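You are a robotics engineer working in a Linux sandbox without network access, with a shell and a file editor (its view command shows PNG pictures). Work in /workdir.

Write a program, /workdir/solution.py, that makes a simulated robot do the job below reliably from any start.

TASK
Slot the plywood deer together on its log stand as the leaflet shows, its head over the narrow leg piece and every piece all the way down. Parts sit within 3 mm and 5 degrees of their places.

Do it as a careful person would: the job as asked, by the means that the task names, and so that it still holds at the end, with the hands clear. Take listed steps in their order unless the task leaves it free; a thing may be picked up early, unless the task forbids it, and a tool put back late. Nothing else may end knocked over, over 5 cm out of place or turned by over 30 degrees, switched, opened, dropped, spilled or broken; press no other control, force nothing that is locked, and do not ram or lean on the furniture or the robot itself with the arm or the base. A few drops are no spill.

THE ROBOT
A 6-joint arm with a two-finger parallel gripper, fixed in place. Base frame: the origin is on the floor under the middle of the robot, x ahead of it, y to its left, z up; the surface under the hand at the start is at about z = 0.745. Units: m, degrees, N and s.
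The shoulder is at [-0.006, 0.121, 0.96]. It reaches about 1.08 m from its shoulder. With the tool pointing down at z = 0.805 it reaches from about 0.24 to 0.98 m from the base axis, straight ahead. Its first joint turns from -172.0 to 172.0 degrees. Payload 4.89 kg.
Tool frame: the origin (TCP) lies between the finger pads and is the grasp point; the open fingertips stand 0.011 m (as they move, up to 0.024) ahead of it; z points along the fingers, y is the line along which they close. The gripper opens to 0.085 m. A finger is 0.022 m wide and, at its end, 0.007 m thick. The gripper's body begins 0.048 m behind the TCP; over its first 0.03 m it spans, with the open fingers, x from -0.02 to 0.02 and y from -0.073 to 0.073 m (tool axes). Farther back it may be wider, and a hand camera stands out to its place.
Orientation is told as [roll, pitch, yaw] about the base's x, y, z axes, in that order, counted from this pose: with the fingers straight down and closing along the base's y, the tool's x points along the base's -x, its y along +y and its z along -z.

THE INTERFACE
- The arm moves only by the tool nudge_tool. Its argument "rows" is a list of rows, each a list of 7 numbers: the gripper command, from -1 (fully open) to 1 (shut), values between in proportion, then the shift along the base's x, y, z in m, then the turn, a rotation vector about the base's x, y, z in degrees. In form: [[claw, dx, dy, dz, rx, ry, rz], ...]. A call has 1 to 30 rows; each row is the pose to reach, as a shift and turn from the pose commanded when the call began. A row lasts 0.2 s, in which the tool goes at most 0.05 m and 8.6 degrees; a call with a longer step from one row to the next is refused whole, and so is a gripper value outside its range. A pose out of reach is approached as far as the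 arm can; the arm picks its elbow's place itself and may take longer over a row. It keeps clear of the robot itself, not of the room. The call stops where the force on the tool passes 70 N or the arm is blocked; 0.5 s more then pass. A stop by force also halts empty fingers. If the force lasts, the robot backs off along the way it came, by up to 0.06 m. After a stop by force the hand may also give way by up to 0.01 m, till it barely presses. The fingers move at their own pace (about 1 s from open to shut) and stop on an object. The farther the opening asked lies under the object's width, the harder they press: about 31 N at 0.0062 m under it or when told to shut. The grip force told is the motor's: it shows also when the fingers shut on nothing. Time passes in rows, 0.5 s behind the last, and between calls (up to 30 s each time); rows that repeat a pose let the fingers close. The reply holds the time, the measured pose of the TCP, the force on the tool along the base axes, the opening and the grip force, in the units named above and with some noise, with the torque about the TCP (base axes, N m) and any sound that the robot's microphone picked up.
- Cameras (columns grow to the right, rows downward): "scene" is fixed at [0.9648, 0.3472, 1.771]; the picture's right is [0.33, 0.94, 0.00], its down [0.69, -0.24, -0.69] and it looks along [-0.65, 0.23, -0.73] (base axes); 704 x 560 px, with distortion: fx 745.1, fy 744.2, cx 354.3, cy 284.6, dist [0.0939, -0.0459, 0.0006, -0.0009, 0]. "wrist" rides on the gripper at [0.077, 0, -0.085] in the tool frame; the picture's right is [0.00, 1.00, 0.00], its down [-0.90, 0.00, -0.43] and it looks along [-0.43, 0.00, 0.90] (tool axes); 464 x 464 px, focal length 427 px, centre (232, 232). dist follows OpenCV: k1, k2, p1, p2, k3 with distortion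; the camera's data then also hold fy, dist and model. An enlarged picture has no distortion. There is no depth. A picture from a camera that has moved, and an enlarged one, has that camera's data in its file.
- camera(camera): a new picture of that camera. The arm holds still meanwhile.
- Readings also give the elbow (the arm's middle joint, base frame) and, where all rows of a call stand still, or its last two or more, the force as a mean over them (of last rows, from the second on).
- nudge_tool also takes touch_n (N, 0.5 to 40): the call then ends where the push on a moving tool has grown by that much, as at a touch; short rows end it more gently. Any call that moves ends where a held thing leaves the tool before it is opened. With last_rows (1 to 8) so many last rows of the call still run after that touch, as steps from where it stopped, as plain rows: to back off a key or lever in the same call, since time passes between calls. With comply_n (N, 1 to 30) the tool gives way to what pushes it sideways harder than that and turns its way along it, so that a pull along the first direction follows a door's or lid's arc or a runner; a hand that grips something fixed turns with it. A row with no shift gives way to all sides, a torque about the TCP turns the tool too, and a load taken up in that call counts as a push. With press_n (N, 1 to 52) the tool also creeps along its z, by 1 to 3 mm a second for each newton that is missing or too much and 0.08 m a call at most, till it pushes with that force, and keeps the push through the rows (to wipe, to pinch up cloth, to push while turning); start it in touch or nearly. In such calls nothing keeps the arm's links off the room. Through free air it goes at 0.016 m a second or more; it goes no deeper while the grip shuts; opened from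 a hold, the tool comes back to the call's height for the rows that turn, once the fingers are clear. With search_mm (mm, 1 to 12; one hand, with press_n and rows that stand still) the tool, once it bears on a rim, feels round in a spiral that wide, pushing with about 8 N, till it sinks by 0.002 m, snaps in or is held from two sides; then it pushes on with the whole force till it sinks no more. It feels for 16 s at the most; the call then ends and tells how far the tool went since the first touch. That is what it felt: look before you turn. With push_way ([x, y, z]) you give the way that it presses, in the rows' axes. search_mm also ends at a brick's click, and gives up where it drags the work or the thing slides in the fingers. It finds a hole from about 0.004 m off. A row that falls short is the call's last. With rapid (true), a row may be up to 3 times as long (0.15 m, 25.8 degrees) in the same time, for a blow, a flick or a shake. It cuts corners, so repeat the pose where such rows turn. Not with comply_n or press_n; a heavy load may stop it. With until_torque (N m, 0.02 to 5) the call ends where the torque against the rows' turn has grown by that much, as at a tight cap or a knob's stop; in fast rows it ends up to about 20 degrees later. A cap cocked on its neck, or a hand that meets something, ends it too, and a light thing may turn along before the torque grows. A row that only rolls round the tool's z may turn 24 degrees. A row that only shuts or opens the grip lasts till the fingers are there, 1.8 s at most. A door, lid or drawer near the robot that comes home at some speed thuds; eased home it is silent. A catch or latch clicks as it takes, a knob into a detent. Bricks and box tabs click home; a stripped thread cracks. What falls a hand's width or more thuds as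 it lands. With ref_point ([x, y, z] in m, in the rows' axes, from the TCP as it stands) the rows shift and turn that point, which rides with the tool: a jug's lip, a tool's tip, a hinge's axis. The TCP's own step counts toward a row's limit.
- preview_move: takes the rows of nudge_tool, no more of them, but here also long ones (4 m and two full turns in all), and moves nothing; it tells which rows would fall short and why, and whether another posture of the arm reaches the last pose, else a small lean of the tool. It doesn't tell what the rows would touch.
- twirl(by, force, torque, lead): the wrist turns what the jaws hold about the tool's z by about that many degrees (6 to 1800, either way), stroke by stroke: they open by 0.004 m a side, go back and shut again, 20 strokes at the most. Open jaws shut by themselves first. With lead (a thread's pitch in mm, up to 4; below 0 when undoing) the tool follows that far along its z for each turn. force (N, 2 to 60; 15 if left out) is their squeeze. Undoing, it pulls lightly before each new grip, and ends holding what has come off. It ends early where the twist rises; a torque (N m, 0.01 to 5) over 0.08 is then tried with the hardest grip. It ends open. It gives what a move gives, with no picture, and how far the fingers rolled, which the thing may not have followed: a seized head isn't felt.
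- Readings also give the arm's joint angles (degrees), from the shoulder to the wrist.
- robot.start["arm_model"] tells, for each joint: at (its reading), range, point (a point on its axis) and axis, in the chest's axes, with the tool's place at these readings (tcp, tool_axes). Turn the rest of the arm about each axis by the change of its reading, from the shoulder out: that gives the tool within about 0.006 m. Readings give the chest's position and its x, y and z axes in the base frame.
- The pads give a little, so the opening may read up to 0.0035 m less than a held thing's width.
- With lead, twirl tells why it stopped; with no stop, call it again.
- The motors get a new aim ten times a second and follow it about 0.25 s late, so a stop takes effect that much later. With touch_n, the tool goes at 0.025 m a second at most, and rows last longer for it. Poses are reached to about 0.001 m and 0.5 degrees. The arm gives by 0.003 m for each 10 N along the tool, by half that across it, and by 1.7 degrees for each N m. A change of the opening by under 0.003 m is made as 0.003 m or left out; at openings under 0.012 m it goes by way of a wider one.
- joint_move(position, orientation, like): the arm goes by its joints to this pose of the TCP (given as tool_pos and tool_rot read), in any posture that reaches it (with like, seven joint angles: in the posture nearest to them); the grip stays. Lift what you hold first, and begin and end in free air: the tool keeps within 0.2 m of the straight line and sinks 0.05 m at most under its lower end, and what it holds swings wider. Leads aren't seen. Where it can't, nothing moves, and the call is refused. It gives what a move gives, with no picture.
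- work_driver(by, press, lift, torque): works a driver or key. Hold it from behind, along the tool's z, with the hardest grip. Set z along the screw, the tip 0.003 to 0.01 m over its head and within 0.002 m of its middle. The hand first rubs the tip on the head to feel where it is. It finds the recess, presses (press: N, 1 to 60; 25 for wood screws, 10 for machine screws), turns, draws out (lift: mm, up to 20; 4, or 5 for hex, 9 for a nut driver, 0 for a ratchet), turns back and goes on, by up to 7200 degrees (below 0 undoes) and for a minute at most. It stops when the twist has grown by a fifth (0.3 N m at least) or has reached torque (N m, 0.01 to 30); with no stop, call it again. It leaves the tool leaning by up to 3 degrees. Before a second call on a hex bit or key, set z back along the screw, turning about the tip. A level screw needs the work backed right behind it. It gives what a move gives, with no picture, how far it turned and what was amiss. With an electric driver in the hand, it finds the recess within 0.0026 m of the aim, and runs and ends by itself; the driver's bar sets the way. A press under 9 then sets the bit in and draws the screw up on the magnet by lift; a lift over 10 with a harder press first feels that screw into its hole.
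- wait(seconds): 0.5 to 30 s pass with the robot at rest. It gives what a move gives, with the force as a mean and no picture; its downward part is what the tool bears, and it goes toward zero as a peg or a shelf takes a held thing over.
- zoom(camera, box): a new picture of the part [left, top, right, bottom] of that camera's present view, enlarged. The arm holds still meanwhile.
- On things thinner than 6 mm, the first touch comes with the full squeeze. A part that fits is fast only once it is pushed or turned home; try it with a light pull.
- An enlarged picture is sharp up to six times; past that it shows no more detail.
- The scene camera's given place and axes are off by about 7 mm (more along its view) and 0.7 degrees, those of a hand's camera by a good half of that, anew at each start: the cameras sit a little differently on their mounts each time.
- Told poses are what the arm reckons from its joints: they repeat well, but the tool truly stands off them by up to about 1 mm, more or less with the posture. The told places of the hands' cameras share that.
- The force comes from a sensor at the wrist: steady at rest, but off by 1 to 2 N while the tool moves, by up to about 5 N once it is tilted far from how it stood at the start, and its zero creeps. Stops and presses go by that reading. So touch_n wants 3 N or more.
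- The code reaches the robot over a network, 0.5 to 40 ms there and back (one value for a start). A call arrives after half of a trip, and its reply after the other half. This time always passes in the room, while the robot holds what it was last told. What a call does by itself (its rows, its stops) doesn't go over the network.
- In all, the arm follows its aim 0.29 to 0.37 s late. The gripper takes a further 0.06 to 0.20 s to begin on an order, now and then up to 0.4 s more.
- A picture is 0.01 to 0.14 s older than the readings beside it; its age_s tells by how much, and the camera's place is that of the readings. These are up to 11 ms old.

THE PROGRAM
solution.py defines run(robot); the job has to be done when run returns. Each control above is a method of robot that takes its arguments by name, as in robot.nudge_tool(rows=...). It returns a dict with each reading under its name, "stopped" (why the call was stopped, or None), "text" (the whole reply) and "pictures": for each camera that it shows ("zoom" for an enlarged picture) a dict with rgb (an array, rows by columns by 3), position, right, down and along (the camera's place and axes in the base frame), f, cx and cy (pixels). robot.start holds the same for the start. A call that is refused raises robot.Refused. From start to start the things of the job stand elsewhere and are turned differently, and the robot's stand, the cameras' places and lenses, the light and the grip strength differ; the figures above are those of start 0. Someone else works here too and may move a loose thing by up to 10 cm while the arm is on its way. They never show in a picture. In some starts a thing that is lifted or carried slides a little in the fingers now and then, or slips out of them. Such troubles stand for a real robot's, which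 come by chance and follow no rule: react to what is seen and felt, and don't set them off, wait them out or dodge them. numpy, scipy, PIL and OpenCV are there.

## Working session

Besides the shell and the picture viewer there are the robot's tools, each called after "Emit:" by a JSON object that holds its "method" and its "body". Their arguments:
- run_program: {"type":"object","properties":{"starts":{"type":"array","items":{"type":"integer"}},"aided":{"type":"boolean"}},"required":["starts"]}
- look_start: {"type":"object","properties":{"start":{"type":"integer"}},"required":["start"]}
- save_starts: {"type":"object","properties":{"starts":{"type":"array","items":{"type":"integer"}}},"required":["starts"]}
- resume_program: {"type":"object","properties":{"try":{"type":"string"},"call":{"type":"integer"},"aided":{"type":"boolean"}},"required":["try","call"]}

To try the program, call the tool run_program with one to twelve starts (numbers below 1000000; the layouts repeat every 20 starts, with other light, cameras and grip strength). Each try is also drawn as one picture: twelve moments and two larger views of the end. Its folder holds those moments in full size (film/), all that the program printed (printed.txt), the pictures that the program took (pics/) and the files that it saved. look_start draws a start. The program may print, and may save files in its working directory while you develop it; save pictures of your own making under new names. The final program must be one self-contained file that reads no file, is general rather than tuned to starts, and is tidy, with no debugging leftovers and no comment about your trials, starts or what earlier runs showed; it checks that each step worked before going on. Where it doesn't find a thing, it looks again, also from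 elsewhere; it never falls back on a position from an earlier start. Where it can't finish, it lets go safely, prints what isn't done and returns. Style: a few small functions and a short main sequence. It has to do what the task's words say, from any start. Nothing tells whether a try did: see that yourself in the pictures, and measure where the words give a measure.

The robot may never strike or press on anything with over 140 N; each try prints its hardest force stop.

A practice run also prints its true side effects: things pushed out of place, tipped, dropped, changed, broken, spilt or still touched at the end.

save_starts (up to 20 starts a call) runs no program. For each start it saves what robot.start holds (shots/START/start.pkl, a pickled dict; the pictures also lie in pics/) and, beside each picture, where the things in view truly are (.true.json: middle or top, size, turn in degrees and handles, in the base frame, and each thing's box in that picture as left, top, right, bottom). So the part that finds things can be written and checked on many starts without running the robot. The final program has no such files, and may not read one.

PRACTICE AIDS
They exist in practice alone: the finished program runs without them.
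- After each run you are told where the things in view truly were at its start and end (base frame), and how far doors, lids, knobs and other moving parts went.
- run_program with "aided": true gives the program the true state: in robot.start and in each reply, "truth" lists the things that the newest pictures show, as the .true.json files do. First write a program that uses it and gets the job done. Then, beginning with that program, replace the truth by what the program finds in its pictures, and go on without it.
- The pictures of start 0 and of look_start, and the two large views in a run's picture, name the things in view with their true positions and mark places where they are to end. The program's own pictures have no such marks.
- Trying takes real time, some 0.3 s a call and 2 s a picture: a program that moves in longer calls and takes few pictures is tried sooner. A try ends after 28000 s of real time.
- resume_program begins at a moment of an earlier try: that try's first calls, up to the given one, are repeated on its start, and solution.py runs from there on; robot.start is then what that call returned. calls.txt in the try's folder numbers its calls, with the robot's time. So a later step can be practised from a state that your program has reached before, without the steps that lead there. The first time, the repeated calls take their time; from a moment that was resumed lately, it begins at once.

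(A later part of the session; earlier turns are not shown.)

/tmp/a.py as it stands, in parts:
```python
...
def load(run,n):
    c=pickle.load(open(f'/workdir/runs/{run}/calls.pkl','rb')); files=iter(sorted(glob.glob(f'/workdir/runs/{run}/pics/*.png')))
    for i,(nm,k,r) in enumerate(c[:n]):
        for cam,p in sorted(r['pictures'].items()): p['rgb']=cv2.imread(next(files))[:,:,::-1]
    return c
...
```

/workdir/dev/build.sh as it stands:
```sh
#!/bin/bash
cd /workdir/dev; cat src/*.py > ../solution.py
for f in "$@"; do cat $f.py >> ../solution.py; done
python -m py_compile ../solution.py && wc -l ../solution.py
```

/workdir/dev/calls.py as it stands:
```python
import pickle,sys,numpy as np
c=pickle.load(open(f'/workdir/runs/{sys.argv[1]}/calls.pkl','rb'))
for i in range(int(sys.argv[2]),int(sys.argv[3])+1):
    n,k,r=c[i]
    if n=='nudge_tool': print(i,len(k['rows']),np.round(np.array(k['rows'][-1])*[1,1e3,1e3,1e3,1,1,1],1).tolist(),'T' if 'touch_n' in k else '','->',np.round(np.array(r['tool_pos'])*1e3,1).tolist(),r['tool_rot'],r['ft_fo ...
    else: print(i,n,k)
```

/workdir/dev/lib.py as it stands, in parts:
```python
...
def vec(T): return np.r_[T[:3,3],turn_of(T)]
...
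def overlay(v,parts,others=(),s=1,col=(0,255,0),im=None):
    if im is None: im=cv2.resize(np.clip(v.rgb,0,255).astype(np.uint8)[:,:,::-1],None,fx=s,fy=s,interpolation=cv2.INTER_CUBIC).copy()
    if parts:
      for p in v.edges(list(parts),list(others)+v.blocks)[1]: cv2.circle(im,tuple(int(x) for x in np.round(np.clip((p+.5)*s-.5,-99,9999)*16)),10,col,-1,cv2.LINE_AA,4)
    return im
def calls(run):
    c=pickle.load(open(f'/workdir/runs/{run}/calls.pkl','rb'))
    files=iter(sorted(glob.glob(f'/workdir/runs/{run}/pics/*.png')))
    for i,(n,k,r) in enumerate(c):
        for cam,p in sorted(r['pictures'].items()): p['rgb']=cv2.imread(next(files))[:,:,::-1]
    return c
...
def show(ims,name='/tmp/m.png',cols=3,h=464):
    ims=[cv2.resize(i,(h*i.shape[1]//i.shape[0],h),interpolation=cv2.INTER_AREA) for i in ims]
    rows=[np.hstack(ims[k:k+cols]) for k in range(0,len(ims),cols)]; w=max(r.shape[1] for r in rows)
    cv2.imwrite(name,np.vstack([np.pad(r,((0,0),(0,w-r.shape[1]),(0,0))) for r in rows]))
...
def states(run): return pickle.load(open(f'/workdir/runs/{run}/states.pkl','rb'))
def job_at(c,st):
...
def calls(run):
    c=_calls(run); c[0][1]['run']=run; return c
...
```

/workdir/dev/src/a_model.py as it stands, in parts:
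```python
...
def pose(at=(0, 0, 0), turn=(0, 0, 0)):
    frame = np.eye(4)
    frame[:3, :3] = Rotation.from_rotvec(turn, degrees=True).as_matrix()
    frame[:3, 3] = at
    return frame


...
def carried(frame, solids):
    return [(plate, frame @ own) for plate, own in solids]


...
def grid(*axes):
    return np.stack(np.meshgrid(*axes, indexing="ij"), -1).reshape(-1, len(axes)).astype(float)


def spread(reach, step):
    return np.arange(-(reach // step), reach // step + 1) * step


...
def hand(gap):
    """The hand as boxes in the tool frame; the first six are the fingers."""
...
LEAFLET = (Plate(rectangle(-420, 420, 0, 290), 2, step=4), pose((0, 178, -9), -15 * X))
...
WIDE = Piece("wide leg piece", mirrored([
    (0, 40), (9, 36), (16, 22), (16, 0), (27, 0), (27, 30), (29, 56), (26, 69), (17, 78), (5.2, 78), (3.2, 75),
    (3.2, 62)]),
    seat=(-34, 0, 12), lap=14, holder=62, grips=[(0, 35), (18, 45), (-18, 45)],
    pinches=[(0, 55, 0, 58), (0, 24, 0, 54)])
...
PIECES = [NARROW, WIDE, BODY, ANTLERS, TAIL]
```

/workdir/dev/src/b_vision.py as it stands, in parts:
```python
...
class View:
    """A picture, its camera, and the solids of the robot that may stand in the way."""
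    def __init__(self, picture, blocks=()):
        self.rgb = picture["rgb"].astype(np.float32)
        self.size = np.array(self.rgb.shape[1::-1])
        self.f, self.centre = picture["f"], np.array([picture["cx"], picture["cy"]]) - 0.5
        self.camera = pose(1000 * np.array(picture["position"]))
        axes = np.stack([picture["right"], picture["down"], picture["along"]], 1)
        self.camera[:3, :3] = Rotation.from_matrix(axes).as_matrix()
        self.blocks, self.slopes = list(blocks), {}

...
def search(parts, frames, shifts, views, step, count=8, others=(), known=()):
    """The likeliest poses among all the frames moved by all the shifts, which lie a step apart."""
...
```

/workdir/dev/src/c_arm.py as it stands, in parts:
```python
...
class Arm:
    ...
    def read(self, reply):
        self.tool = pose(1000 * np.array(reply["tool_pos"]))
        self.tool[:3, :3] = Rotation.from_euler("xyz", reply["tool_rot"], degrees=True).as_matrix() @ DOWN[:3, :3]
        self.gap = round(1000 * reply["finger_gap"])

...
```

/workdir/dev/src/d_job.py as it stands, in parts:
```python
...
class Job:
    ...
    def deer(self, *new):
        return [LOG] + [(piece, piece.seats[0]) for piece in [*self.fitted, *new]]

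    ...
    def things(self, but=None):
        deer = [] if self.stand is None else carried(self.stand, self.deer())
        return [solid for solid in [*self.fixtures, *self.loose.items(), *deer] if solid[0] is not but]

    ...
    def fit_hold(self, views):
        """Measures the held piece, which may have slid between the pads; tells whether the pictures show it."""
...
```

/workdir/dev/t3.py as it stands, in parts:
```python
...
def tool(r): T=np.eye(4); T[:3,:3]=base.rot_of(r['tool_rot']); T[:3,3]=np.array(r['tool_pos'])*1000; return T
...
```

View /tmp/m.png

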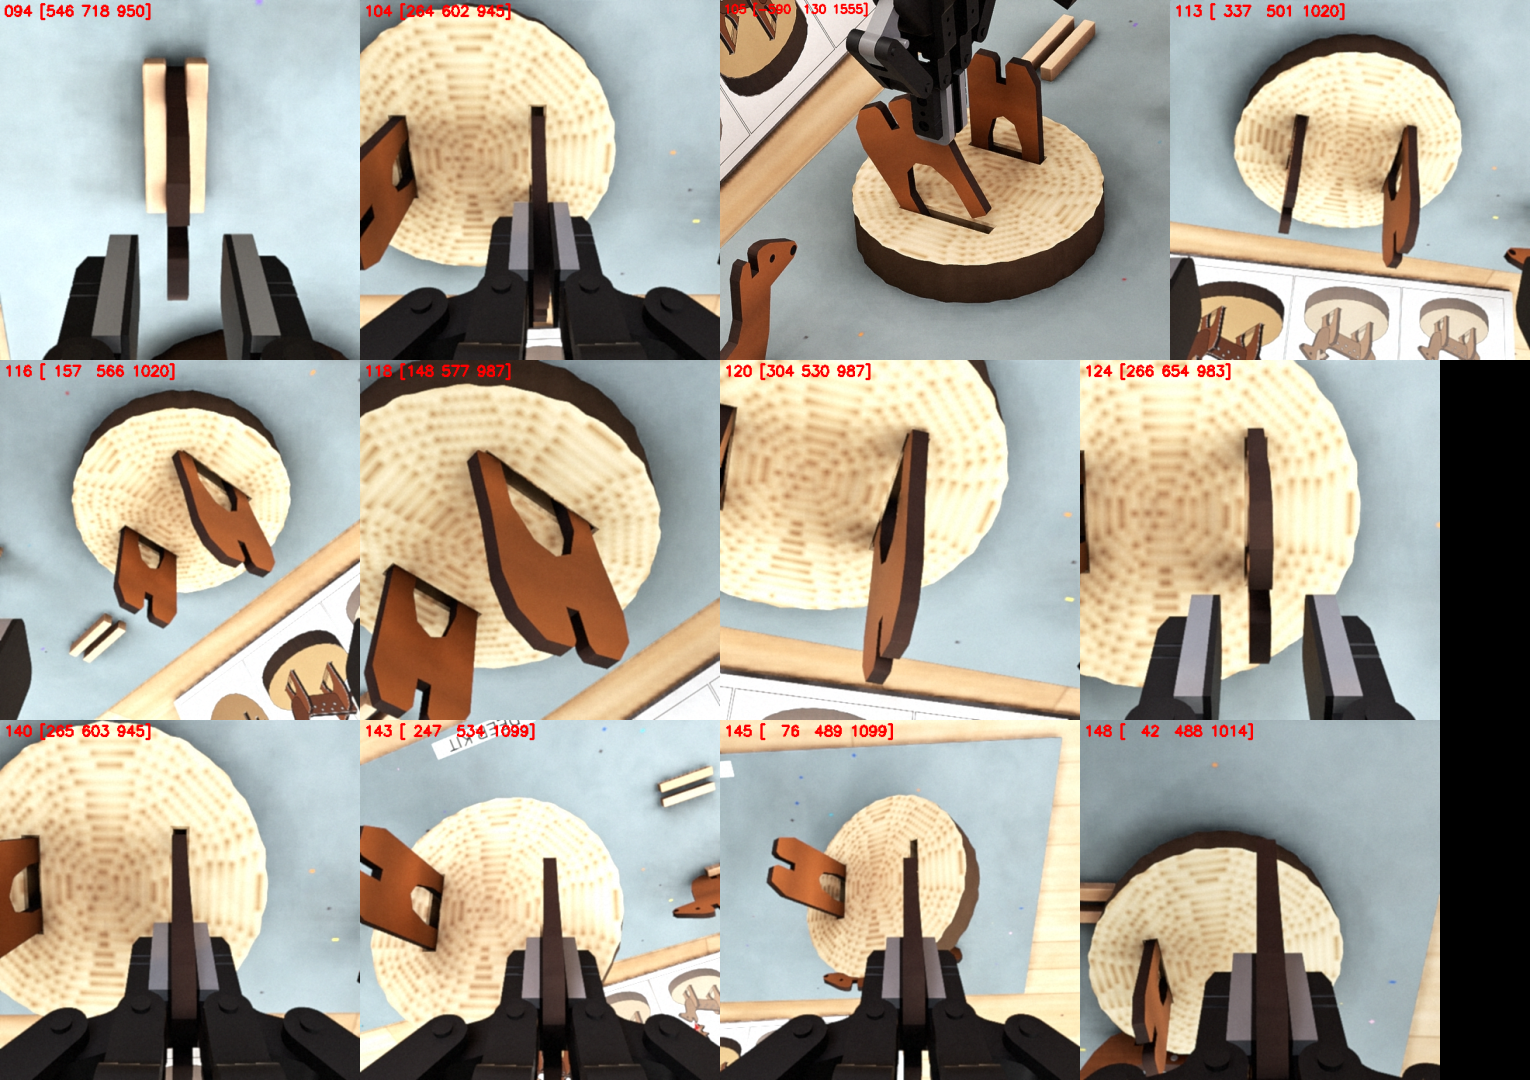

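```bash
cd /workdir && cat > /tmp/sheet.py <<'E'
import sys
exec(open('/workdir/dev/lib.py').read())
def sheet(spec,cols=5,h=300):
    ims=[]
    for run,a,b in spec:
        fs=sorted(glob.glob(f'/workdir/runs/{run}/pics/*zoom.png'))
        for f in (fs[a:b] if a<0 or b is None else [f for f in fs if a<=int(f.split('/')[-1][:3])<=b]):
            im=cv2.imread(f); j=json.load(open(f[:-3]+'json')); cv2.putText(im,f.split('/')[-1][:3]+' '+str(np.round(np.array(j['position'])*1000).astype(int)),(5,25),0,0.8,(0,0,255),2); ims.append(im)
    show(ims,'/tmp/m.png',cols,h)
sheet(*eval(sys.argv[1]))
E
python /tmp/sheet.py '([("038_start310",-15,None)],)'; python dev/calls.py 038_start310 72 76;  python dev/calls.py 038_start310 94 100
```

```text
72 6 [1.0, 0.0, 0.0, 0.0, -0.0, -0.0, 0.0]  -> [468.9, 719.5, 811.9] [0.4, 0.3, -0.3] [0.1, -0.2, 0.2] 6.0  []
73 6 [1.0, -0.2, 0.0, 15.4, -0.0, 0.0, -0.1]  -> [468.9, 719.4, 827.4] [0.4, 0.3, -0.3] [-0.1, 0.1, -0.8] 6.0  []
74 6 [1.0, 0.0, -0.1, 79.6, -0.0, 0.0, 0.0]  -> [468.8, 719.2, 908.1] [0.4, 0.3, -0.3] [-0.2, -0.4, -0.3] 0.0 stopped in row 6: th []
75 6 [0.7, 0.0, 0.0, 0.0, -0.0, 0.0, 0.0]  -> [468.8, 719.3, 908.1] [0.4, 0.3, -0.3] [-0.1, -0.4, -0.5] 13.9  []
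76 7 [0.7, 0.3, -0.3, 55.0, -0.0, 0.0, 0.0]  -> [468.6, 719.1, 962.8] [0.4, 0.3, -0.2] [-0.3, -0.2, -0.4] 13.9  []
94 6 [-0.6, 0.0, 0.0, 0.0, -0.0, 0.0, 0.0]  -> [498.3, 640.9, 916.8] [0.1, 0.0, 133.7] [-0.6, -0.8, -0.1] 68.3  []
95 20 [-0.6, -29.5, 20.2, -43.6, 41.5, 16.2, -41.7]  -> [468.9, 661.0, 872.9] [-0.7, -43.4, 90.3] [-0.9, 1.1, 0.5] 68.3  []
96 4 [-0.6, -0.0, -0.0, -59.9, 0.0, 0.1, -0.0]  -> [468.7, 661.0, 813.0] [-0.6, -43.4, 90.3] [-0.9, 1.3, 0.2] 68.3  []
97 zoom {'camera': 'wrist', 'box': [77, 44, 414, 380]}
98 6 [-0.9, 0.0, 0.0, 0.0, -0.0, 0.0, 0.0]  -> [468.7, 661.0, 813.1] [-0.4, -43.8, 90.1] [-1.0, 0.7, 0.0] 82.5  []
99 7 [-0.9, -0.4, -38.0, 39.7, 0.2, 0.0, 0.0]  -> [468.3, 622.4, 852.4] [-0.4, -43.8, 90.1] [-1.3, 1.1, -0.3] 82.5  []
100 8 [-0.9, 1.1, -3.1, 30.6, -28.8, 0.1, 1.0]  -> [469.4, 619.6, 883.3] [-0.3, -15.0, 90.8] [-0.9, -0.2, -0.5] 82.5  []
```

View /tmp/m.png

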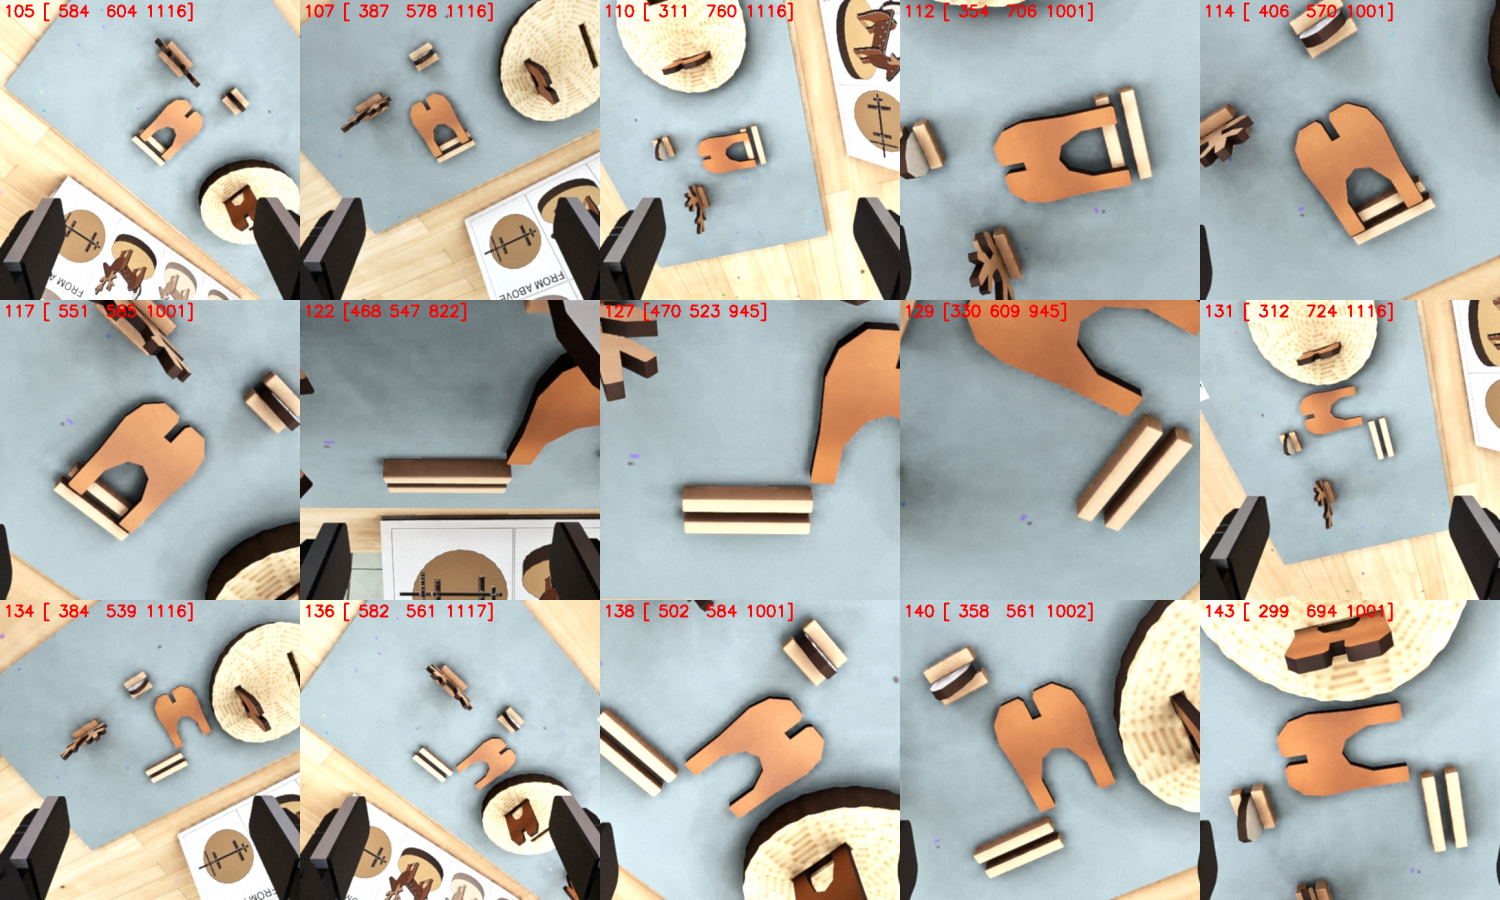

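```bash
cd /workdir && for s in 311 312; do ls runs/037_start$s/pics | grep zoom.png | cut -c1-3 | tr '\n' ' '; echo; done; python /tmp/sheet.py '([("037_start311",84,112),("037_start312",84,112)],6,250)'
```

```text
005 007 010 012 016 019 021 024 026 029 031 034 037 039 042 044 047 049 052 054 061 072 073 083 085 089 095 098 103 113 114 122 124 129 137 138 147 149 155 163 164 172 174 178 188 192 194 196 198 200 203 205 
005 007 010 012 016 019 022 024 027 029 032 034 037 039 042 044 047 049 052 054 060 071 072 083 085 089 095 097 102 112 113 121 123 128 140 142 148 156 157 165 167 173 181 182 190 192 197 205 206 209 210 217 219 
```

View /tmp/m.png

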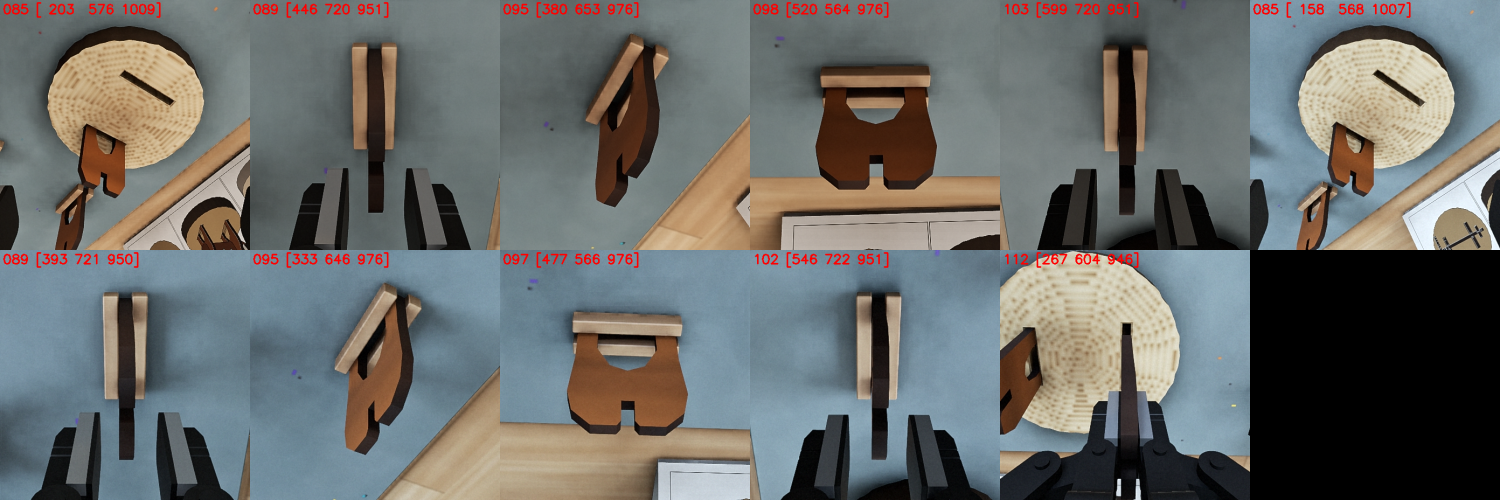

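```bash
cd /workdir && grep -l "def drag" runs/*/solution.py dev/src_bak*/*.py | tr '\n' ' '; echo; f=$(grep -l "def drag" runs/*/solution.py | tail -1); awk '/def drag/{f=1} f{print; n++} n>28{exit}' $f; grep -l "\] drag" runs/*/log.txt; for l in $(grep -l "\] drag" runs/*/log.txt); do echo $l; grep -B2 -A7 "\] drag" $l | cut -c1-130 | head -40; done
```

```text
runs/024_start40/solution.py runs/024_start41/solution.py runs/024_start43/solution.py runs/024_start44/solution.py runs/024_start48/solution.py runs/024_start49/solution.py runs/024_start52/solution.py runs/024_start55/solution.py runs/025_start40/solution.py runs/025_start43/solution.py runs/025_start48/solution.py runs/025_start49/solution.py runs/025_start52/solution.py runs/025_start56/solution.py runs/025_start57/solution.py runs/025_start58/solution.py 
    def drag(self, piece):
        """Draws a piece that is hemmed in out into the open, under the fingertips."""
        arm, (tool, way) = self.arm, self.choose_drag(piece)
        arm.jaws(0)
        if not self.travel(raised(tool, 25)):
            raise Trouble("there is no free way to it")
        del self.loose[piece]
        arm.feel(raised(tool, -8))
        arm.move(pose(way - Z) @ arm.tool, 6)
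        arm.move(raised(arm.tool, 40), 15)

    def pick(self, piece, grip, width):
        arm = self.arm
        arm.jaws(width + 14)
        back = max(30, np.max(-apply(inv(grip), piece.hull)[:, 2]) + 34) if width == 6 else 40
        self.missed.append(self.loose[piece] @ grip)
        if not self.travel(self.loose[piece] @ grip @ pose(-back * Z)):
            raise Trouble("there is no free way to it")
        frame = self.loose[piece]
        view = self.snap("wrist", apply(frame, piece.middle), piece.size / 2 + 10)
        spot = pose(apply(frame, piece.middle))
        now, share = fit(carried(inv(spot), [(piece, frame)]), spot, (1, 1, 0.1, 0.2, 0.2, 1), [view], self.things(piece), (2, 1, 0.5))
        if share < SEEN or not close(now, spot, 2.5, 3):
            del self.loose[piece]
            raise Trouble("it is no longer where it was")
        frame = self.loose[piece] = now @ inv(spot) @ frame
        arm.move(frame @ grip @ pose(-(back - 8) * Z))
        arm.feel(frame @ grip)
        if not close(arm.tool, frame @ grip, 2, 3):
runs/024_start41/log.txt
runs/025_start40/log.txt
runs/025_start43/log.txt
runs/025_start49/log.txt
runs/025_start58/log.txt
runs/024_start41/log.txt
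[124] find_fallen antlers
    fit antlerx1 v2 0.86 (504.8 703.9 756.7 55.5 -88 -87.6) d(0.5 -4.1 -2.9 0.3 0.1 14.8)*
[134] drag antlers
[142] find_again antlers
[142] inspect antlers
    fit antlerx1 v2 0.05 (504.9 702 754.9 52.5 -86.1 -91.7) d(1.7 -1.8 -0.9 -3.6 -2.2 -0.4)
[147] find_fallen antlers
    fit antlerx1 v2 0.87 (476 694.7 757.5 55 -88 -87.7) d(-0.6 -10.9 1 -14.4 -2.3 -3.5)*
    grip [58] 68 (456.2 704.3 771.4 175.3 -40.3 0.1)
[157] pick antlers
runs/025_start40/log.txt
[62] find_fallen narrow leg piece
    fit narrowx1 v3 0.85 (14 711.4 757.2 58.6 83.8 84.7) d(0.7 -3.8 -0.6 -0.9 -5 -14.5)*
[74] drag narrow leg piece
[82] find_again narrow leg piece
[82] inspect narrow leg piece
    fit narrowx1 v2 0.37 (12.9 713.8 755.9 59 83.3 85.1) d(2.5 -1.3 -0.2 -0.2 -0.2 0.5)
[88] find_fallen narrow leg piece
    fit narrowx1 v3 0.81 (-1.6 707.3 757.3 58.6 84 84.5) d(-3 15.7 2 10.7 1.3 -10.0)*
[100] drag narrow leg piece
[108] find_again narrow leg piece
[108] inspect narrow leg piece
    fit narrowx1 v2 0.82 (-4.2 706.5 756.9 58.6 83.3 84.6) d(0.2 -0.5 -2.7 -0.5 -0.3 0.2)
[114] drag narrow leg piece
[123] find_again narrow leg piece
[123] inspect narrow leg piece
    fit narrowx1 v2 0.07 (-3.6 706.3 755.7 56 90.6 80.7) d(-0.4 -1.2 0.5 4.7 2.8 -4.2)
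[129] find_fallen narrow leg piece
    fit narrowx1 v3 0.83 (-27.1 709 756.7 58.8 83.6 84.9) d(-4.1 11.8 -0.4 7.2 -1 13.7)*
[141] drag narrow leg piece
[149] find_again narrow leg piece
[149] inspect narrow leg piece
    fit narrowx1 v2 0.75 (-30.3 709.1 755.5 58.9 82.4 85.1) d(1.2 -1.2 -3 -0.8 -0.6 0.1)
[155] drag narrow leg piece
[163] find_again narrow leg piece
[163] inspect narrow leg piece
    fit narrowx1 v2 0.85 (-34.3 707.5 756.3 58.8 83.2 84.8) d(-0.1 0.8 -4.2 0.6 0.3 -0.3)
[169] drag narrow leg piece
[177] find_again narrow leg piece
[177] inspect narrow leg piece
    fit narrowx1 v2 0.67 (-39.2 707.8 754 59.3 81.1 85.7) d(2 -2.2 -4.5 -1.4 -0.9 1.0)
[183] drag narrow leg piece
[191] find_again narrow leg piece
[191] inspect narrow leg piece
    fit narrowx1 v2 0.87 (-42.9 704.2 756.7 58.8 83.4 84.7) d(-2.1 2.8 -4.6 1.5 0.9 -1.0)
    grip [75] 44 (-12.9 715 776 -176.5 -31.6 -0.4)
[197] pick narrow leg piece
    fit narrowx1 v1 0.74 (-42.7 703.1 757.1 58.9 83.8 84.6) d(0.1 -0.9 0.2 -0.1 0.3 0.2)
[204] push_home
--
[403] find_fallen tail
runs/025_start43/log.txt
[280] find_fallen antlers
    fit antlerx1 v3 0.79 (369.4 729.6 864.5 100.3 99.4 42.1) d(0.1 -0.3 0.1 -0.6 -0.1 0.1)*
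[292] drag antlers
[298] find_again antlers
[298] watch_deer
    fit bodyx4 v2 0.70 (350.3 728.7 753.8 0 0 -0.7) d(-0.3 -0.1 -0.1 0 0 -0.1)
[303] find_fallen antlers
    fit antlerx1 v3 0.16 (409.6 715.4 774 49.4 23.6 -121.3) d(0.8 0.4 1.5 -0.4 -0.6 0.3)*
    fit antlerx1 v3 0.32 (376.3 779.2 777.6 -1.7 -132.5 0.7) d(2.5 -1.9 -0.4 0 2.5 1.5)*
[321] find_fallen antlers
--
[387] find_fallen antlers
    fit antlerx1 v3 0.80 (369.3 736.5 863.4 100 89.9 31.5) d(2.2 -2.7 1.8 -1.9 -1.8 4.5)*
[399] drag antlers
[406] find_again antlers
[406] watch_deer
    fit bodyx4 v2 0.69 (350.5 728.8 753.8 0 0 -0.7) d(0.2 0 0.1 0 0 0)
[411] find_fallen antlers
    fit antlerx1 v3 0.18 (399.6 696.7 838.4 18.7 -151.2 1.6) d(0.8 -2.1 -0.1 -2.3 -2.5 -0.3)
    fit antlerx1 v3 0.29 (383.4 780.4 779.3 2.8 -150 -1.6) d(-1 -1.1 0.7 -0.6 -0.1 -2.3)*
[429] find_fallen antlers
runs/025_start49/log.txt
[66] find_fallen narrow leg piece
    fit narrowx1 v3 0.92 (506.1 762.9 757.1 89.8 5.8 6.7) d(-0.8 9.7 0.6 10.6 1.5 -9.9)
[78] drag narrow leg piece
[86] find_again narrow leg piece
[86] inspect narrow leg piece
    fit narrowx1 v2 0.07 (507.4 766.4 757.3 95.3 3.7 9.6) d(1.8 0.2 -3.3 5.4 0.4 3.4)
[92] find_fallen narrow leg piece
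    fit narrowx1 v3 0.93 (501.8 727.2 757.5 89.7 6 6.5) d(0.1 3.8 2.3 10.6 1.5 -10.2)*
[104] drag narrow leg piece
[112] find_again narrow leg piece
[112] watch_deer
    fit logx1 v2 0.84 (399.8 679 754.2 0 0 0.3) d(0 0.2 -0.1 0 0 0.1)
[118] inspect narrow leg piece
    fit narrowx1 v2 0.21 (506.1 720.7 756.7 89.3 5.9 6.5) d(3.3 -0.9 7 -0.5 -0.1 0.1)
[122] find_fallen narrow leg piece
    fit narrowx1 v3 0.93 (509.4 694.7 757.1 89.8 6.1 6.7) d(-2.3 15.8 0.8 10.7 1.7 -10.1)*
runs/025_start58/log.txt
[66] find_fallen narrow leg piece
    fit narrowx1 v3 0.91 (392.6 714.9 756.9 90.2 4.3 4.3) d(-0.5 -5.5 3.6 -12.6 1.1 -7.6)*
[78] drag narrow leg piece
[86] find_again narrow leg piece
[86] watch_deer
    fit logx1 v2 0.70 (299.4 679.7 753.6 0 0 0.4) d(0 0.1 -0.1 0 0 0)
[92] inspect narrow leg piece
    fit narrowx1 v2 0.11 (394.8 714.1 760.5 88.9 2.6 2.8) d(2.2 3.6 1 -1.2 -2 0.2)
[96] find_fallen narrow leg piece
    fit narrowx1 v3 0.87 (396.6 735.4 757 90.2 3.4 3.8) d(1.1 15 3.9 10.6 -1.9 -10.6)*
[108] drag narrow leg piece
[115] find_again narrow leg piece
[115] watch_deer
    fit logx1 v2 0.63 (299.4 679.7 753.5 0 0 0.4) d(0 0 -0.1 0 0 0)
[121] inspect narrow leg piece
    fit narrowx1 v2 0.08 (398.9 731.5 761.7 85.8 1.2 -0.7) d(2 4.6 4 -4.4 -4.3 -1.6)
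[125] find_fallen narrow leg piece
    fit narrowx1 v3 0.93 (401.3 755.6 756.7 90.1 3.3 4.0) d(-0.8 12.7 3.4 8.1 -3.9 13.2)*
[137] drag narrow leg piece
[144] find_again narrow leg piece
[144] watch_deer
    fit logx1 v2 0.66 (299.7 679.8 753.5 0 0 0.5) d(0.3 0.1 0 0 0 0.1)
[150] inspect narrow leg piece
    fit narrowx1 v2 0.14 (406.1 748.8 756.6 89.9 3.1 4.2) d(4.2 -0.1 7.2 -0.2 0 0.2)
[154] find_fallen narrow leg piece
    fit narrowx1 v3 0.91 (408.1 721.8 757.1 90.1 3.6 4.0) d(1.3 13.9 2 8 -3.7 13.0)*
```

```bash
cd /workdir && python /tmp/sheet.py '([("037_start311",-10,None)],5,300)'; grep -l "\] shove" runs/*/log.txt | tr '\n' ' '; echo; grep -h TROUBLE runs/03[2-8]*/log.txt | sed 's/\[[0-9]*\]//' | sort | uniq -c | sort -rn
```

```text
runs/026_start43/log.txt runs/035_start43/log.txt runs/035_start97/log.txt runs/035_start98/log.txt runs/038_start310/log.txt 
     21  TROUBLE drop
     14  TROUBLE it slipped out of the fingers
      4  TROUBLE it is no longer where it was
      2  TROUBLE there is no way to get at the wide leg piece
      1  TROUBLE there is no place to look from
```

View /tmp/m.png

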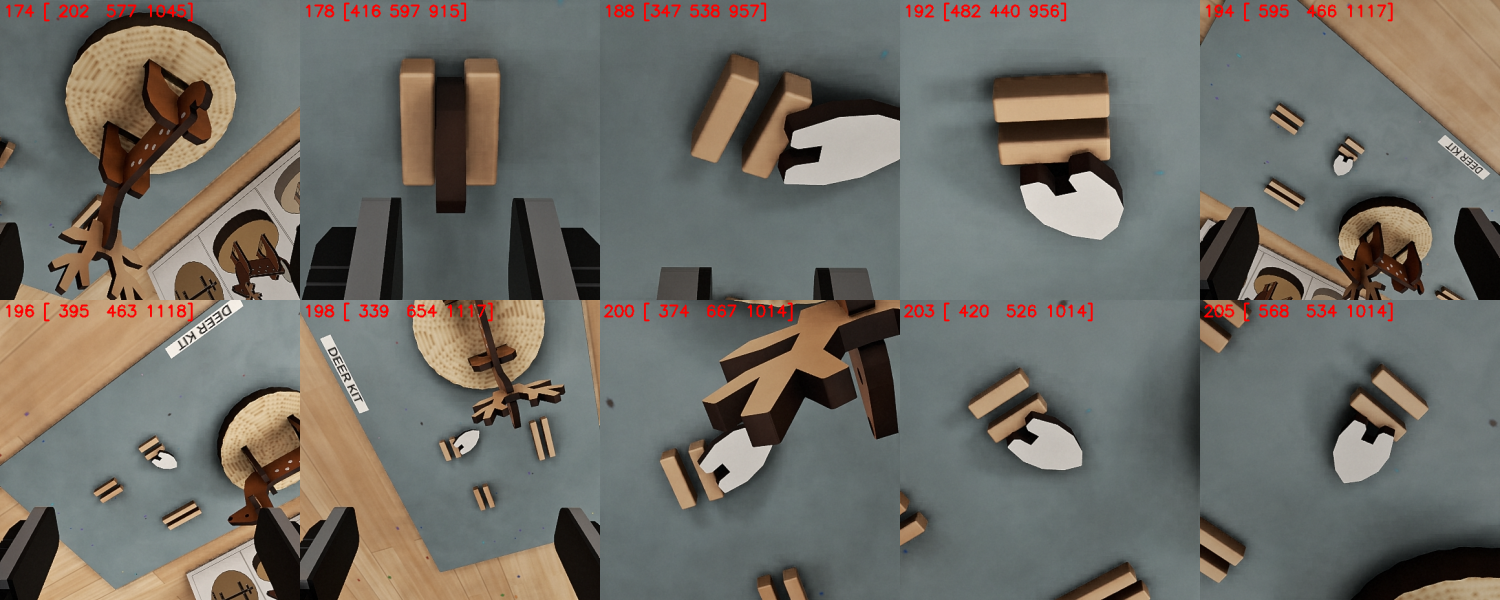

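```bash
cd /workdir && cat >> dev/lib.py <<'E'
def pic(run,n):
    f=glob.glob(f'/workdir/runs/{run}/pics/{n:03d}_zoom.png')[0]; j=json.load(open(f[:-3]+'json')); j['rgb']=cv2.imread(f)[:,:,::-1]; return j
def tool_of(j,p): return View(p).camera@inv(j.lens)
E
cat > /tmp/a.py <<'E'
exec(open('/workdir/dev/lib.py').read())
c=calls('038_start310'); S=states('038_start310'); st=[s for s in S if s[1]=='put'][1]
j=job_at(c,st); R='037_start310'
hold=j.held[0][1]; print('hold',vec(hold))
p=pic(R,104); tool=tool_of(j,p); print('tool',vec(tool))
j.arm.tool=tool; j.arm.gap=j.arm.holding=6
w=View(p,carried(tool,hand(6)[:7]+j.held)); w.camera=w.camera@j.mount
print('stand',fit(j.deer(), j.stand, (2, 2, 0.1, 0.01, 0.01, 1), [w])[1])
view=View(pic(R,105),carried(tool,hand(6)+j.held)); slack=(10, 10, 10, 0.7, 0.7, 0.7)
guesses = search(j.deer(), [j.stand], grid(spread(45, 3), spread(45, 3), [0]), [view], 3, 4, view.blocks)
seen, share = best_fit(j.deer(), guesses, slack, [view]); print('side',share)
view.camera = j.stand @ inv(seen) @ view.camera
w.blocks.pop(); view.blocks.pop()
_bf=best_fit
def best_fit(*a):
    r=_bf(*a); print('  best',r[1],vec(r[0])); return r
_f=fit
def fit(*a,**k):
    r=_f(*a,**k); print('    fit',round(r[1],2),vec(inv(tool@pose(12*Z))@r[0])); return r
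for vs in ([w,view],[w]):
    j.held=[(WIDE,hold)]; print(j.fit_hold(vs), vec(j.held[0][1]@inv(hold)))
    ims=[overlay(v,carried(tool,j.held),j.things(),s=2) for v in (w,view)]
    if len(vs)==2: keep=ims
show(keep+ims,cols=4,h=380)
E
python /tmp/a.py
```

```text
hold [  -0.49    0.     58.44   -0.   -180.     -0.  ]
tool [ 264.19  679.32  860.8  -127.04  127.27    0.05]
stand 0.7586118251928021
side 0.9276338514680484
    fit 0.11 [-0.22 -0.73  0.    0.17 -0.06 -0.36]
    fit 0.28 [-7.53 -0.65 20.59 -0.08  4.65 -0.51]
    fit 0.17 [-4.83 -0.58 11.82  0.18 22.99 -0.51]
    fit 0.24 [-7.59 -0.7  11.17  0.07  3.49 -0.33]
    fit 0.24 [-4.11 -0.69 18.37  0.15 26.37 -0.4 ]
    fit 0.17 [-5.78 -0.63  7.18  0.26 21.22 -0.37]
    fit 0.25 [ 2.67 -0.72  9.99  0.12  4.57 -0.44]
    fit 0.18 [-6.19 -0.63 18.72  0.07 20.21 -0.53]
    fit 0.22 [ 2.38 -0.64 20.44 -0.    3.75 -0.65]
  best 0.2838271878438792 [ 264.91  686.93  828.23  125.42 -124.55    4.93]
True [-8.5  -0.66 20.63 -0.08  4.65 -0.51]
    fit 0.62 [-0.12 -0.74 -0.04  0.18 -0.02 -0.35]
    fit 0.59 [-2.69 -0.64 20.48  0.03  8.03 -0.56]
    fit 0.59 [ 0.03 -0.59 17.67  0.06  4.84 -0.67]
    fit 0.58 [-7.38 -0.67 17.43  0.01  7.12 -0.42]
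    fit 0.61 [-6.26 -0.64 22.96 -0.   13.37 -0.53]
    fit 0.55 [-5.88 -0.7  15.19  0.09  4.73 -0.35]
    fit 0.56 [ 1.11 -0.65 14.29  0.06  4.76 -0.58]
    fit 0.56 [-4.61 -0.62 18.21  0.06 12.94 -0.57]
    fit 0.52 [-0.27 -0.67 10.88  0.18  8.86 -0.47]
  best 0.6065656565656565 [ 264.9   685.66  825.85  120.75 -119.87   14.04]
True [-0.11 -0.7  -0.04  0.18 -0.02 -0.35]
```

View /tmp/m.png

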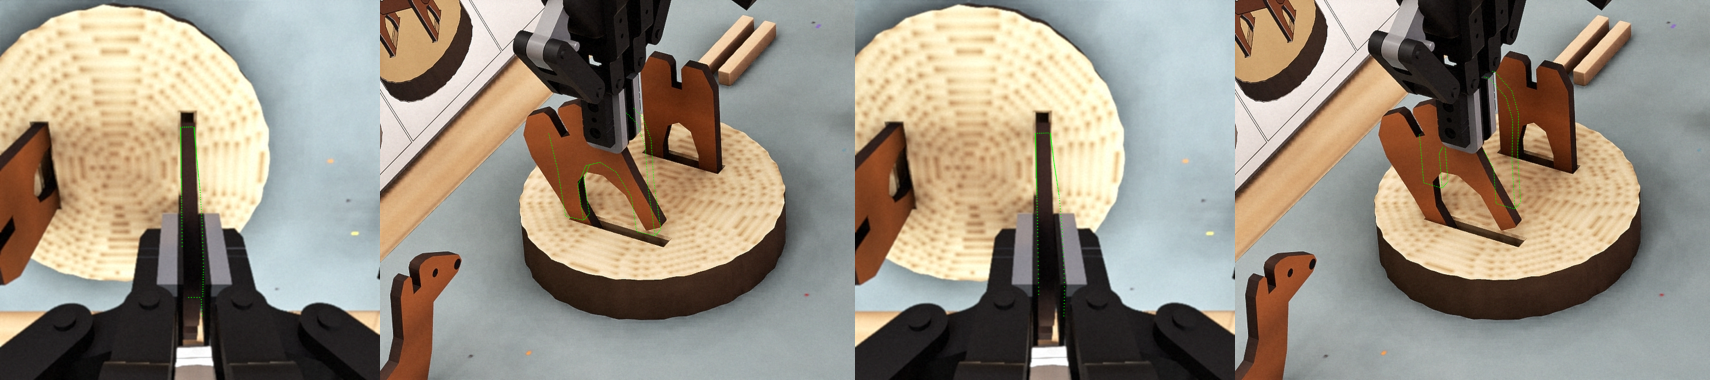

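```bash
cd /workdir && cat > dev/mkresume.py <<'E'
"""usage: mkresume.py LOGGED_RUN STATE_INDEX 'python code run with job before stepping'  -> dev/resume.py"""
import sys,base64,zlib
exec(open('/workdir/dev/lib.py').read())
run=sys.argv[1]; c=pickle.load(open(f'/workdir/runs/{run}/calls.pkl','rb')); S=states(run)
d=S[int(sys.argv[2])][3]; first=[s for s in S if s[1]=='pick'][0][3]['loose']
start=dict(c[0][2]); sizes={k:cv2.imread(f'/workdir/runs/{run}/pics/000_{k}.png').shape for k in start['pictures']}
blob=base64.b64encode(zlib.compress(pickle.dumps((start,sizes,d,first)))).decode()
open('/workdir/dev/resume.py','w').write(f'''

import base64 as _b64, zlib as _zl
_RES = _pk.loads(_zl.decompress(_b64.b64decode("{blob}")))
_init0 = Job.__init__
def _res_init(job, robot):
    start, sizes, d, first = _RES
    for k, p in start['pictures'].items(): p['rgb'] = np.zeros(sizes[k], np.uint8)
    robot.start = start; robot.calls[0] = ('start', {{}}, {{**start, 'pictures': {{}}}})
    _init0(job, robot); by = {{p.name: p for p in PIECES}}
    job.mount, job.stand, job.board, job.floor = d['mount'], d['stand'], d['board'], d['floor']
    job.loose = {{by[k]: f for k, f in d['loose'].items()}}; job.fitted = [by[k] for k in d['fitted']]
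    job.homes = {{by[k]: f for k, f in first.items()}}; job.last_seen = dict(job.homes)
    job.fixtures = carried(job.board, [LEAFLET]) + [(p.holder, f) for p, f in job.homes.items()]
    arm = job.arm; arm.read(robot.wait(seconds=0.5)); arm.commanded = arm.tool; arm.claw = 1 - 2 * min(arm.gap / 85, 1)
'''+''.join('    '+l+'\n' for l in sys.argv[3].split('\n'))+'Job.__init__ = _res_init\n')
E
python - <<'E'
exec(open('/workdir/dev/lib.py').read())
for k,s in enumerate(states('038_start310')): print(k,s[0],s[1],[x for x in s[2] if isinstance(x,str)],list(s[3]['loose']),list(s[3]['fitted']))
E
```

```text
0 20 inspect ['narrow leg piece'] [] []
1 24 inspect ['body'] ['narrow leg piece'] []
2 32 inspect ['wide leg piece'] ['narrow leg piece', 'body'] []
3 36 inspect ['antlers'] ['narrow leg piece', 'body', 'wide leg piece'] []
4 40 inspect ['tail'] ['narrow leg piece', 'body', 'wide leg piece', 'antlers'] []
5 44 pick ['narrow leg piece'] ['narrow leg piece', 'body', 'wide leg piece', 'antlers', 'tail'] []
6 52 put ['narrow leg piece'] ['body', 'wide leg piece', 'antlers', 'tail'] []
7 67 pick ['wide leg piece'] ['body', 'wide leg piece', 'antlers', 'tail'] ['narrow leg piece']
8 73 put ['wide leg piece'] ['body', 'antlers', 'tail'] ['narrow leg piece']
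9 77 inspect ['wide leg piece'] ['body', 'antlers', 'tail'] ['narrow leg piece']
10 82 find_fallen ['wide leg piece'] ['body', 'antlers', 'tail'] ['narrow leg piece']
11 94 pick ['wide leg piece'] ['body', 'antlers', 'tail', 'wide leg piece'] ['narrow leg piece']
12 100 inspect ['wide leg piece'] ['body', 'antlers', 'tail'] ['narrow leg piece']
13 104 find_fallen ['wide leg piece'] ['body', 'antlers', 'tail'] ['narrow leg piece']
14 116 shove ['wide leg piece'] ['body', 'antlers', 'tail', 'wide leg piece'] ['narrow leg piece']
```

```bash
cd /workdir && python dev/mkresume.py 038_start310 9 'job.last_seen[WIDE] = job.seats(WIDE)[1]
globals()["_MAX"] = 32' && dev/build.sh harness resume
```

```text
1219 ../solution.py
```

Emit:
{"method": "resume_program", "body": {"try": "037_start310", "call": 89}}

```text
start 310: the program ran to its end; ended at 243 s after 32 calls; force stops 0; side effects: deer log tipped; deer hind is still touched; picture: runs/039_start310/film.png
truly, at the start (base frame, m): narrow leg piece middle [0.13, 0.615, 0.793], turned 0.0 degrees; wide leg piece middle [0.47, 0.72, 0.793], turned 0.0 degrees; deer body middle [0.1, 0.72, 0.791], turned 0.0 degrees; antler piece middle [0.535, 0.615, 0.784], turned 0.0 degrees; deer tail middle [0.44, 0.595, 0.773], turned 0.0 degrees
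truly, at the end (base frame, m): narrow leg piece middle [0.208, 0.635, 0.983], turned 71.0 degrees; wide leg piece middle [0.273, 0.607, 0.995], turned 71.0 degrees; deer body middle [0.098, 0.72, 0.791], turned 0.0 degrees; antler piece middle [0.535, 0.615, 0.784], turned 0.0 degrees; deer tail middle [0.44, 0.595, 0.773], turned 0.0 degrees; slotted log stand middle [0.243, 0.623, 0.947], turned 161.0 degrees; deer kit board middle [0.3, 0.645, 0.754], turned 0.0 degrees; deer leaflet middle [0.309, 0.937, 0.878], turned 3.0 degrees
~~~~~^^^^^^^^^
  File "solution.py", line 540, in send
    reply = self.robot.nudge_tool(rows=np.array(rows).tolist(), **options)
  File "solution.py", line 1159, in call
    if len(s.calls) > _MAX: raise RuntimeError('too many calls')
                            ^^^^^^^^^^^^^^^^^^^^^^^^^^^^^^^^^^^^
RuntimeError: too many calls

cpu 3 calls 33
```

```bash
cd /workdir && cut -c1-140 runs/039_start310/log.txt; python dev/calls.py 039_start310 8 28
```

```text
[2] find_again wide leg piece
[2] watch_deer
    fit narrowx2 v2 0.65 (299.2 679.5 753.3 0 0 -0.6) d(-2.1 -6.1 -0.1 0 0 7.5)*
[6] inspect wide leg piece
    fit wide lx1 v2 0.94 (265 673.3 772.7 -13 -12.7 -89.3) d(6.6 -0.1 7.4 -0.1 -16.4 0.7)
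    grip [0] 6 (265.2 690 829.5 118.5 118.6 -17.3)
[10] pick wide leg piece
    fit wide lx1 v1 0.87 (265.6 673.2 772.7 -12.5 -13.2 -89.2) d(0.1 -0.1 0 0 -0.6 0.1)
[18] push_home
[26] put wide leg piece
[29] measure_hold
    fit narrowx2 v1 0.10 (299.5 679.5 753.3 0 0 -1.0) d(0.3 0 0 0 0 -0.3)
    fit wide lx1 v1 0.66 (263.8 679.9 800.9 0.2 0.4 90.0) d(0.1 0.9 0 -0.3 0 -0.6)
    fit wide lx1 v1 0.71 (263.8 685.5 802.4 6.5 -5.8 89.9) d(4.9 0 -1.1 0 -7.9 -0.1)*
[30] find_stand
    fit narrowx2 v1 0.41 (251.3 698.1 753.5 0 0 -10.0) d(-0.3 2.6 0 0 0 -1.4)*
{'wait': 0.5, 'nudge_tool': 61.1, 'zoomwrist': 7.0}
8 19 [-1.0, 59.7, -18.7, -0.0, -0.0, -0.1, 64.0]  -> [279.9, 622.6, 925.4] [0.1, -14.8, 105.0] [-1.0, 0.5, 0.0] 85.2  []
9 zoom {'camera': 'wrist', 'box': [128, 122, 350, 345]}
10 6 [0.5, 0.0, 0.0, 0.0, -0.0, 0.0, -0.0]  -> [279.9, 622.6, 925.4] [0.1, -14.8, 105.0] [-0.7, 0.4, 0.0] 20.1  []
11 21 [0.5, -4.6, 31.9, -17.5, -14.4, 9.9, -74.9]  -> [275.1, 654.8, 907.9] [3.1, 0.8, 29.5] [-0.4, -0.3, 0.1] 20.1  []
12 21 [0.5, -8.9, 46.2, -25.4, -14.3, -13.3, -109.1]  -> [266.9, 700.7, 881.9] [-3.1, -14.5, -79.9] [0.5, -0.9, 0.2] 20.1  []
13 8 [0.5, -1.1, 4.1, -2.1, -1.6, -2.8, -9.3]  -> [265.6, 705.0, 879.9] [-0.2, -16.5, -89.8] [0.3, -1.2, 0.6] 20.1  []
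14 zoom {'camera': 'wrist', 'box': [104, 99, 382, 378]}
15 2 [0.5, -0.7, -2.4, -7.6, 0.0, -0.6, 0.1]  -> [265.1, 702.9, 872.8] [0.3, -16.3, -89.9] [-0.6, -0.7, 0.7] 20.1  []
16 19 [0.5, 0.2, -12.8, -43.1, -0.0, -0.0, -0.0] T -> [264.8, 689.8, 829.4] [0.3, -16.3, -89.9] [0.0, -0.4, 1.1] 20.1  []
17 6 [1.0, 0.0, 0.0, 0.0, 0.0, -0.0, 0.0]  -> [264.9, 689.8, 829.5] [0.4, -16.3, -90.0] [0.8, -0.6, 0.7] 6.0  []
18 15 [1.0, 0.2, -9.9, -5.9, 16.3, 0.3, -0.7] T -> [265.7, 687.9, 830.9] [0.2, -11.1, -90.1] [-0.6, -0.6, 2.3] 6.0 stopped in row 7: th []
19 11 [1.0, -0.5, -8.0, -7.4, 11.1, 0.1, -0.5] T -> [265.7, 689.1, 830.3] [0.4, -8.4, -90.1] [-0.7, -2.5, 1.0] 6.0 stopped in row 4: th []
20 9 [1.0, -0.5, -9.2, -6.8, 8.4, 0.4, -0.6] T -> [264.7, 687.8, 830.5] [0.6, -6.2, -90.5] [0.6, -3.2, 3.1] 6.0 stopped in row 4: th []
21 7 [1.0, 0.5, -7.9, -7.0, 6.2, 0.5, -0.2] T -> [264.6, 687.6, 830.5] [0.3, -4.1, -90.4] [-0.4, 1.0, 0.4] 6.0 stopped in row 4: th []
22 6 [1.0, 0.6, -7.7, -7.0, 4.1, 0.3, -0.2] T -> [265.5, 685.9, 831.1] [0.1, -2.3, -90.5] [0.0, -2.7, 2.3] 6.0 stopped in row 4: th []
23 5 [1.0, -0.3, -6.0, -7.6, 2.3, 0.1, -0.1] T -> [265.2, 685.9, 829.7] [0.3, -0.4, -90.6] [0.1, -0.6, 0.7] 6.0 stopped in row 4: th []
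24 5 [1.0, -0.0, -6.0, -6.2, 0.4, 0.3, -0.0] T -> [264.8, 685.9, 829.3] [0.0, 0.8, -90.6] [-1.0, -1.3, 0.7] 6.0 stopped in row 4: th []
25 5 [1.0, 0.4, -6.0, -5.8, -0.8, 0.0, -0.0] T -> [264.8, 686.0, 828.9] [-0.2, 0.6, -90.6] [0.3, -2.3, 0.4] 6.0 stopped in row 4: th []
26 7 [1.0, 0.0, 0.0, 18.0, 0.0, 0.0, -0.0]  -> [265.2, 686.0, 846.6] [-0.4, 0.1, -90.6] [-0.5, -0.3, -3.6] 6.0  []
27 21 [1.0, 0.2, -3.4, 7.7, 0.1, -0.7, 100.8]  -> [264.9, 683.2, 854.5] [0.1, -0.6, 9.9] [-0.8, 0.2, -3.6] 6.0  []
28 19 [1.0, 0.2, -2.9, 6.0, -0.2, -0.1, 79.2]  -> [265.1, 680.1, 860.1] [0.1, 0.1, 89.4] [0.4, -0.5, -2.8] 6.0  []
```

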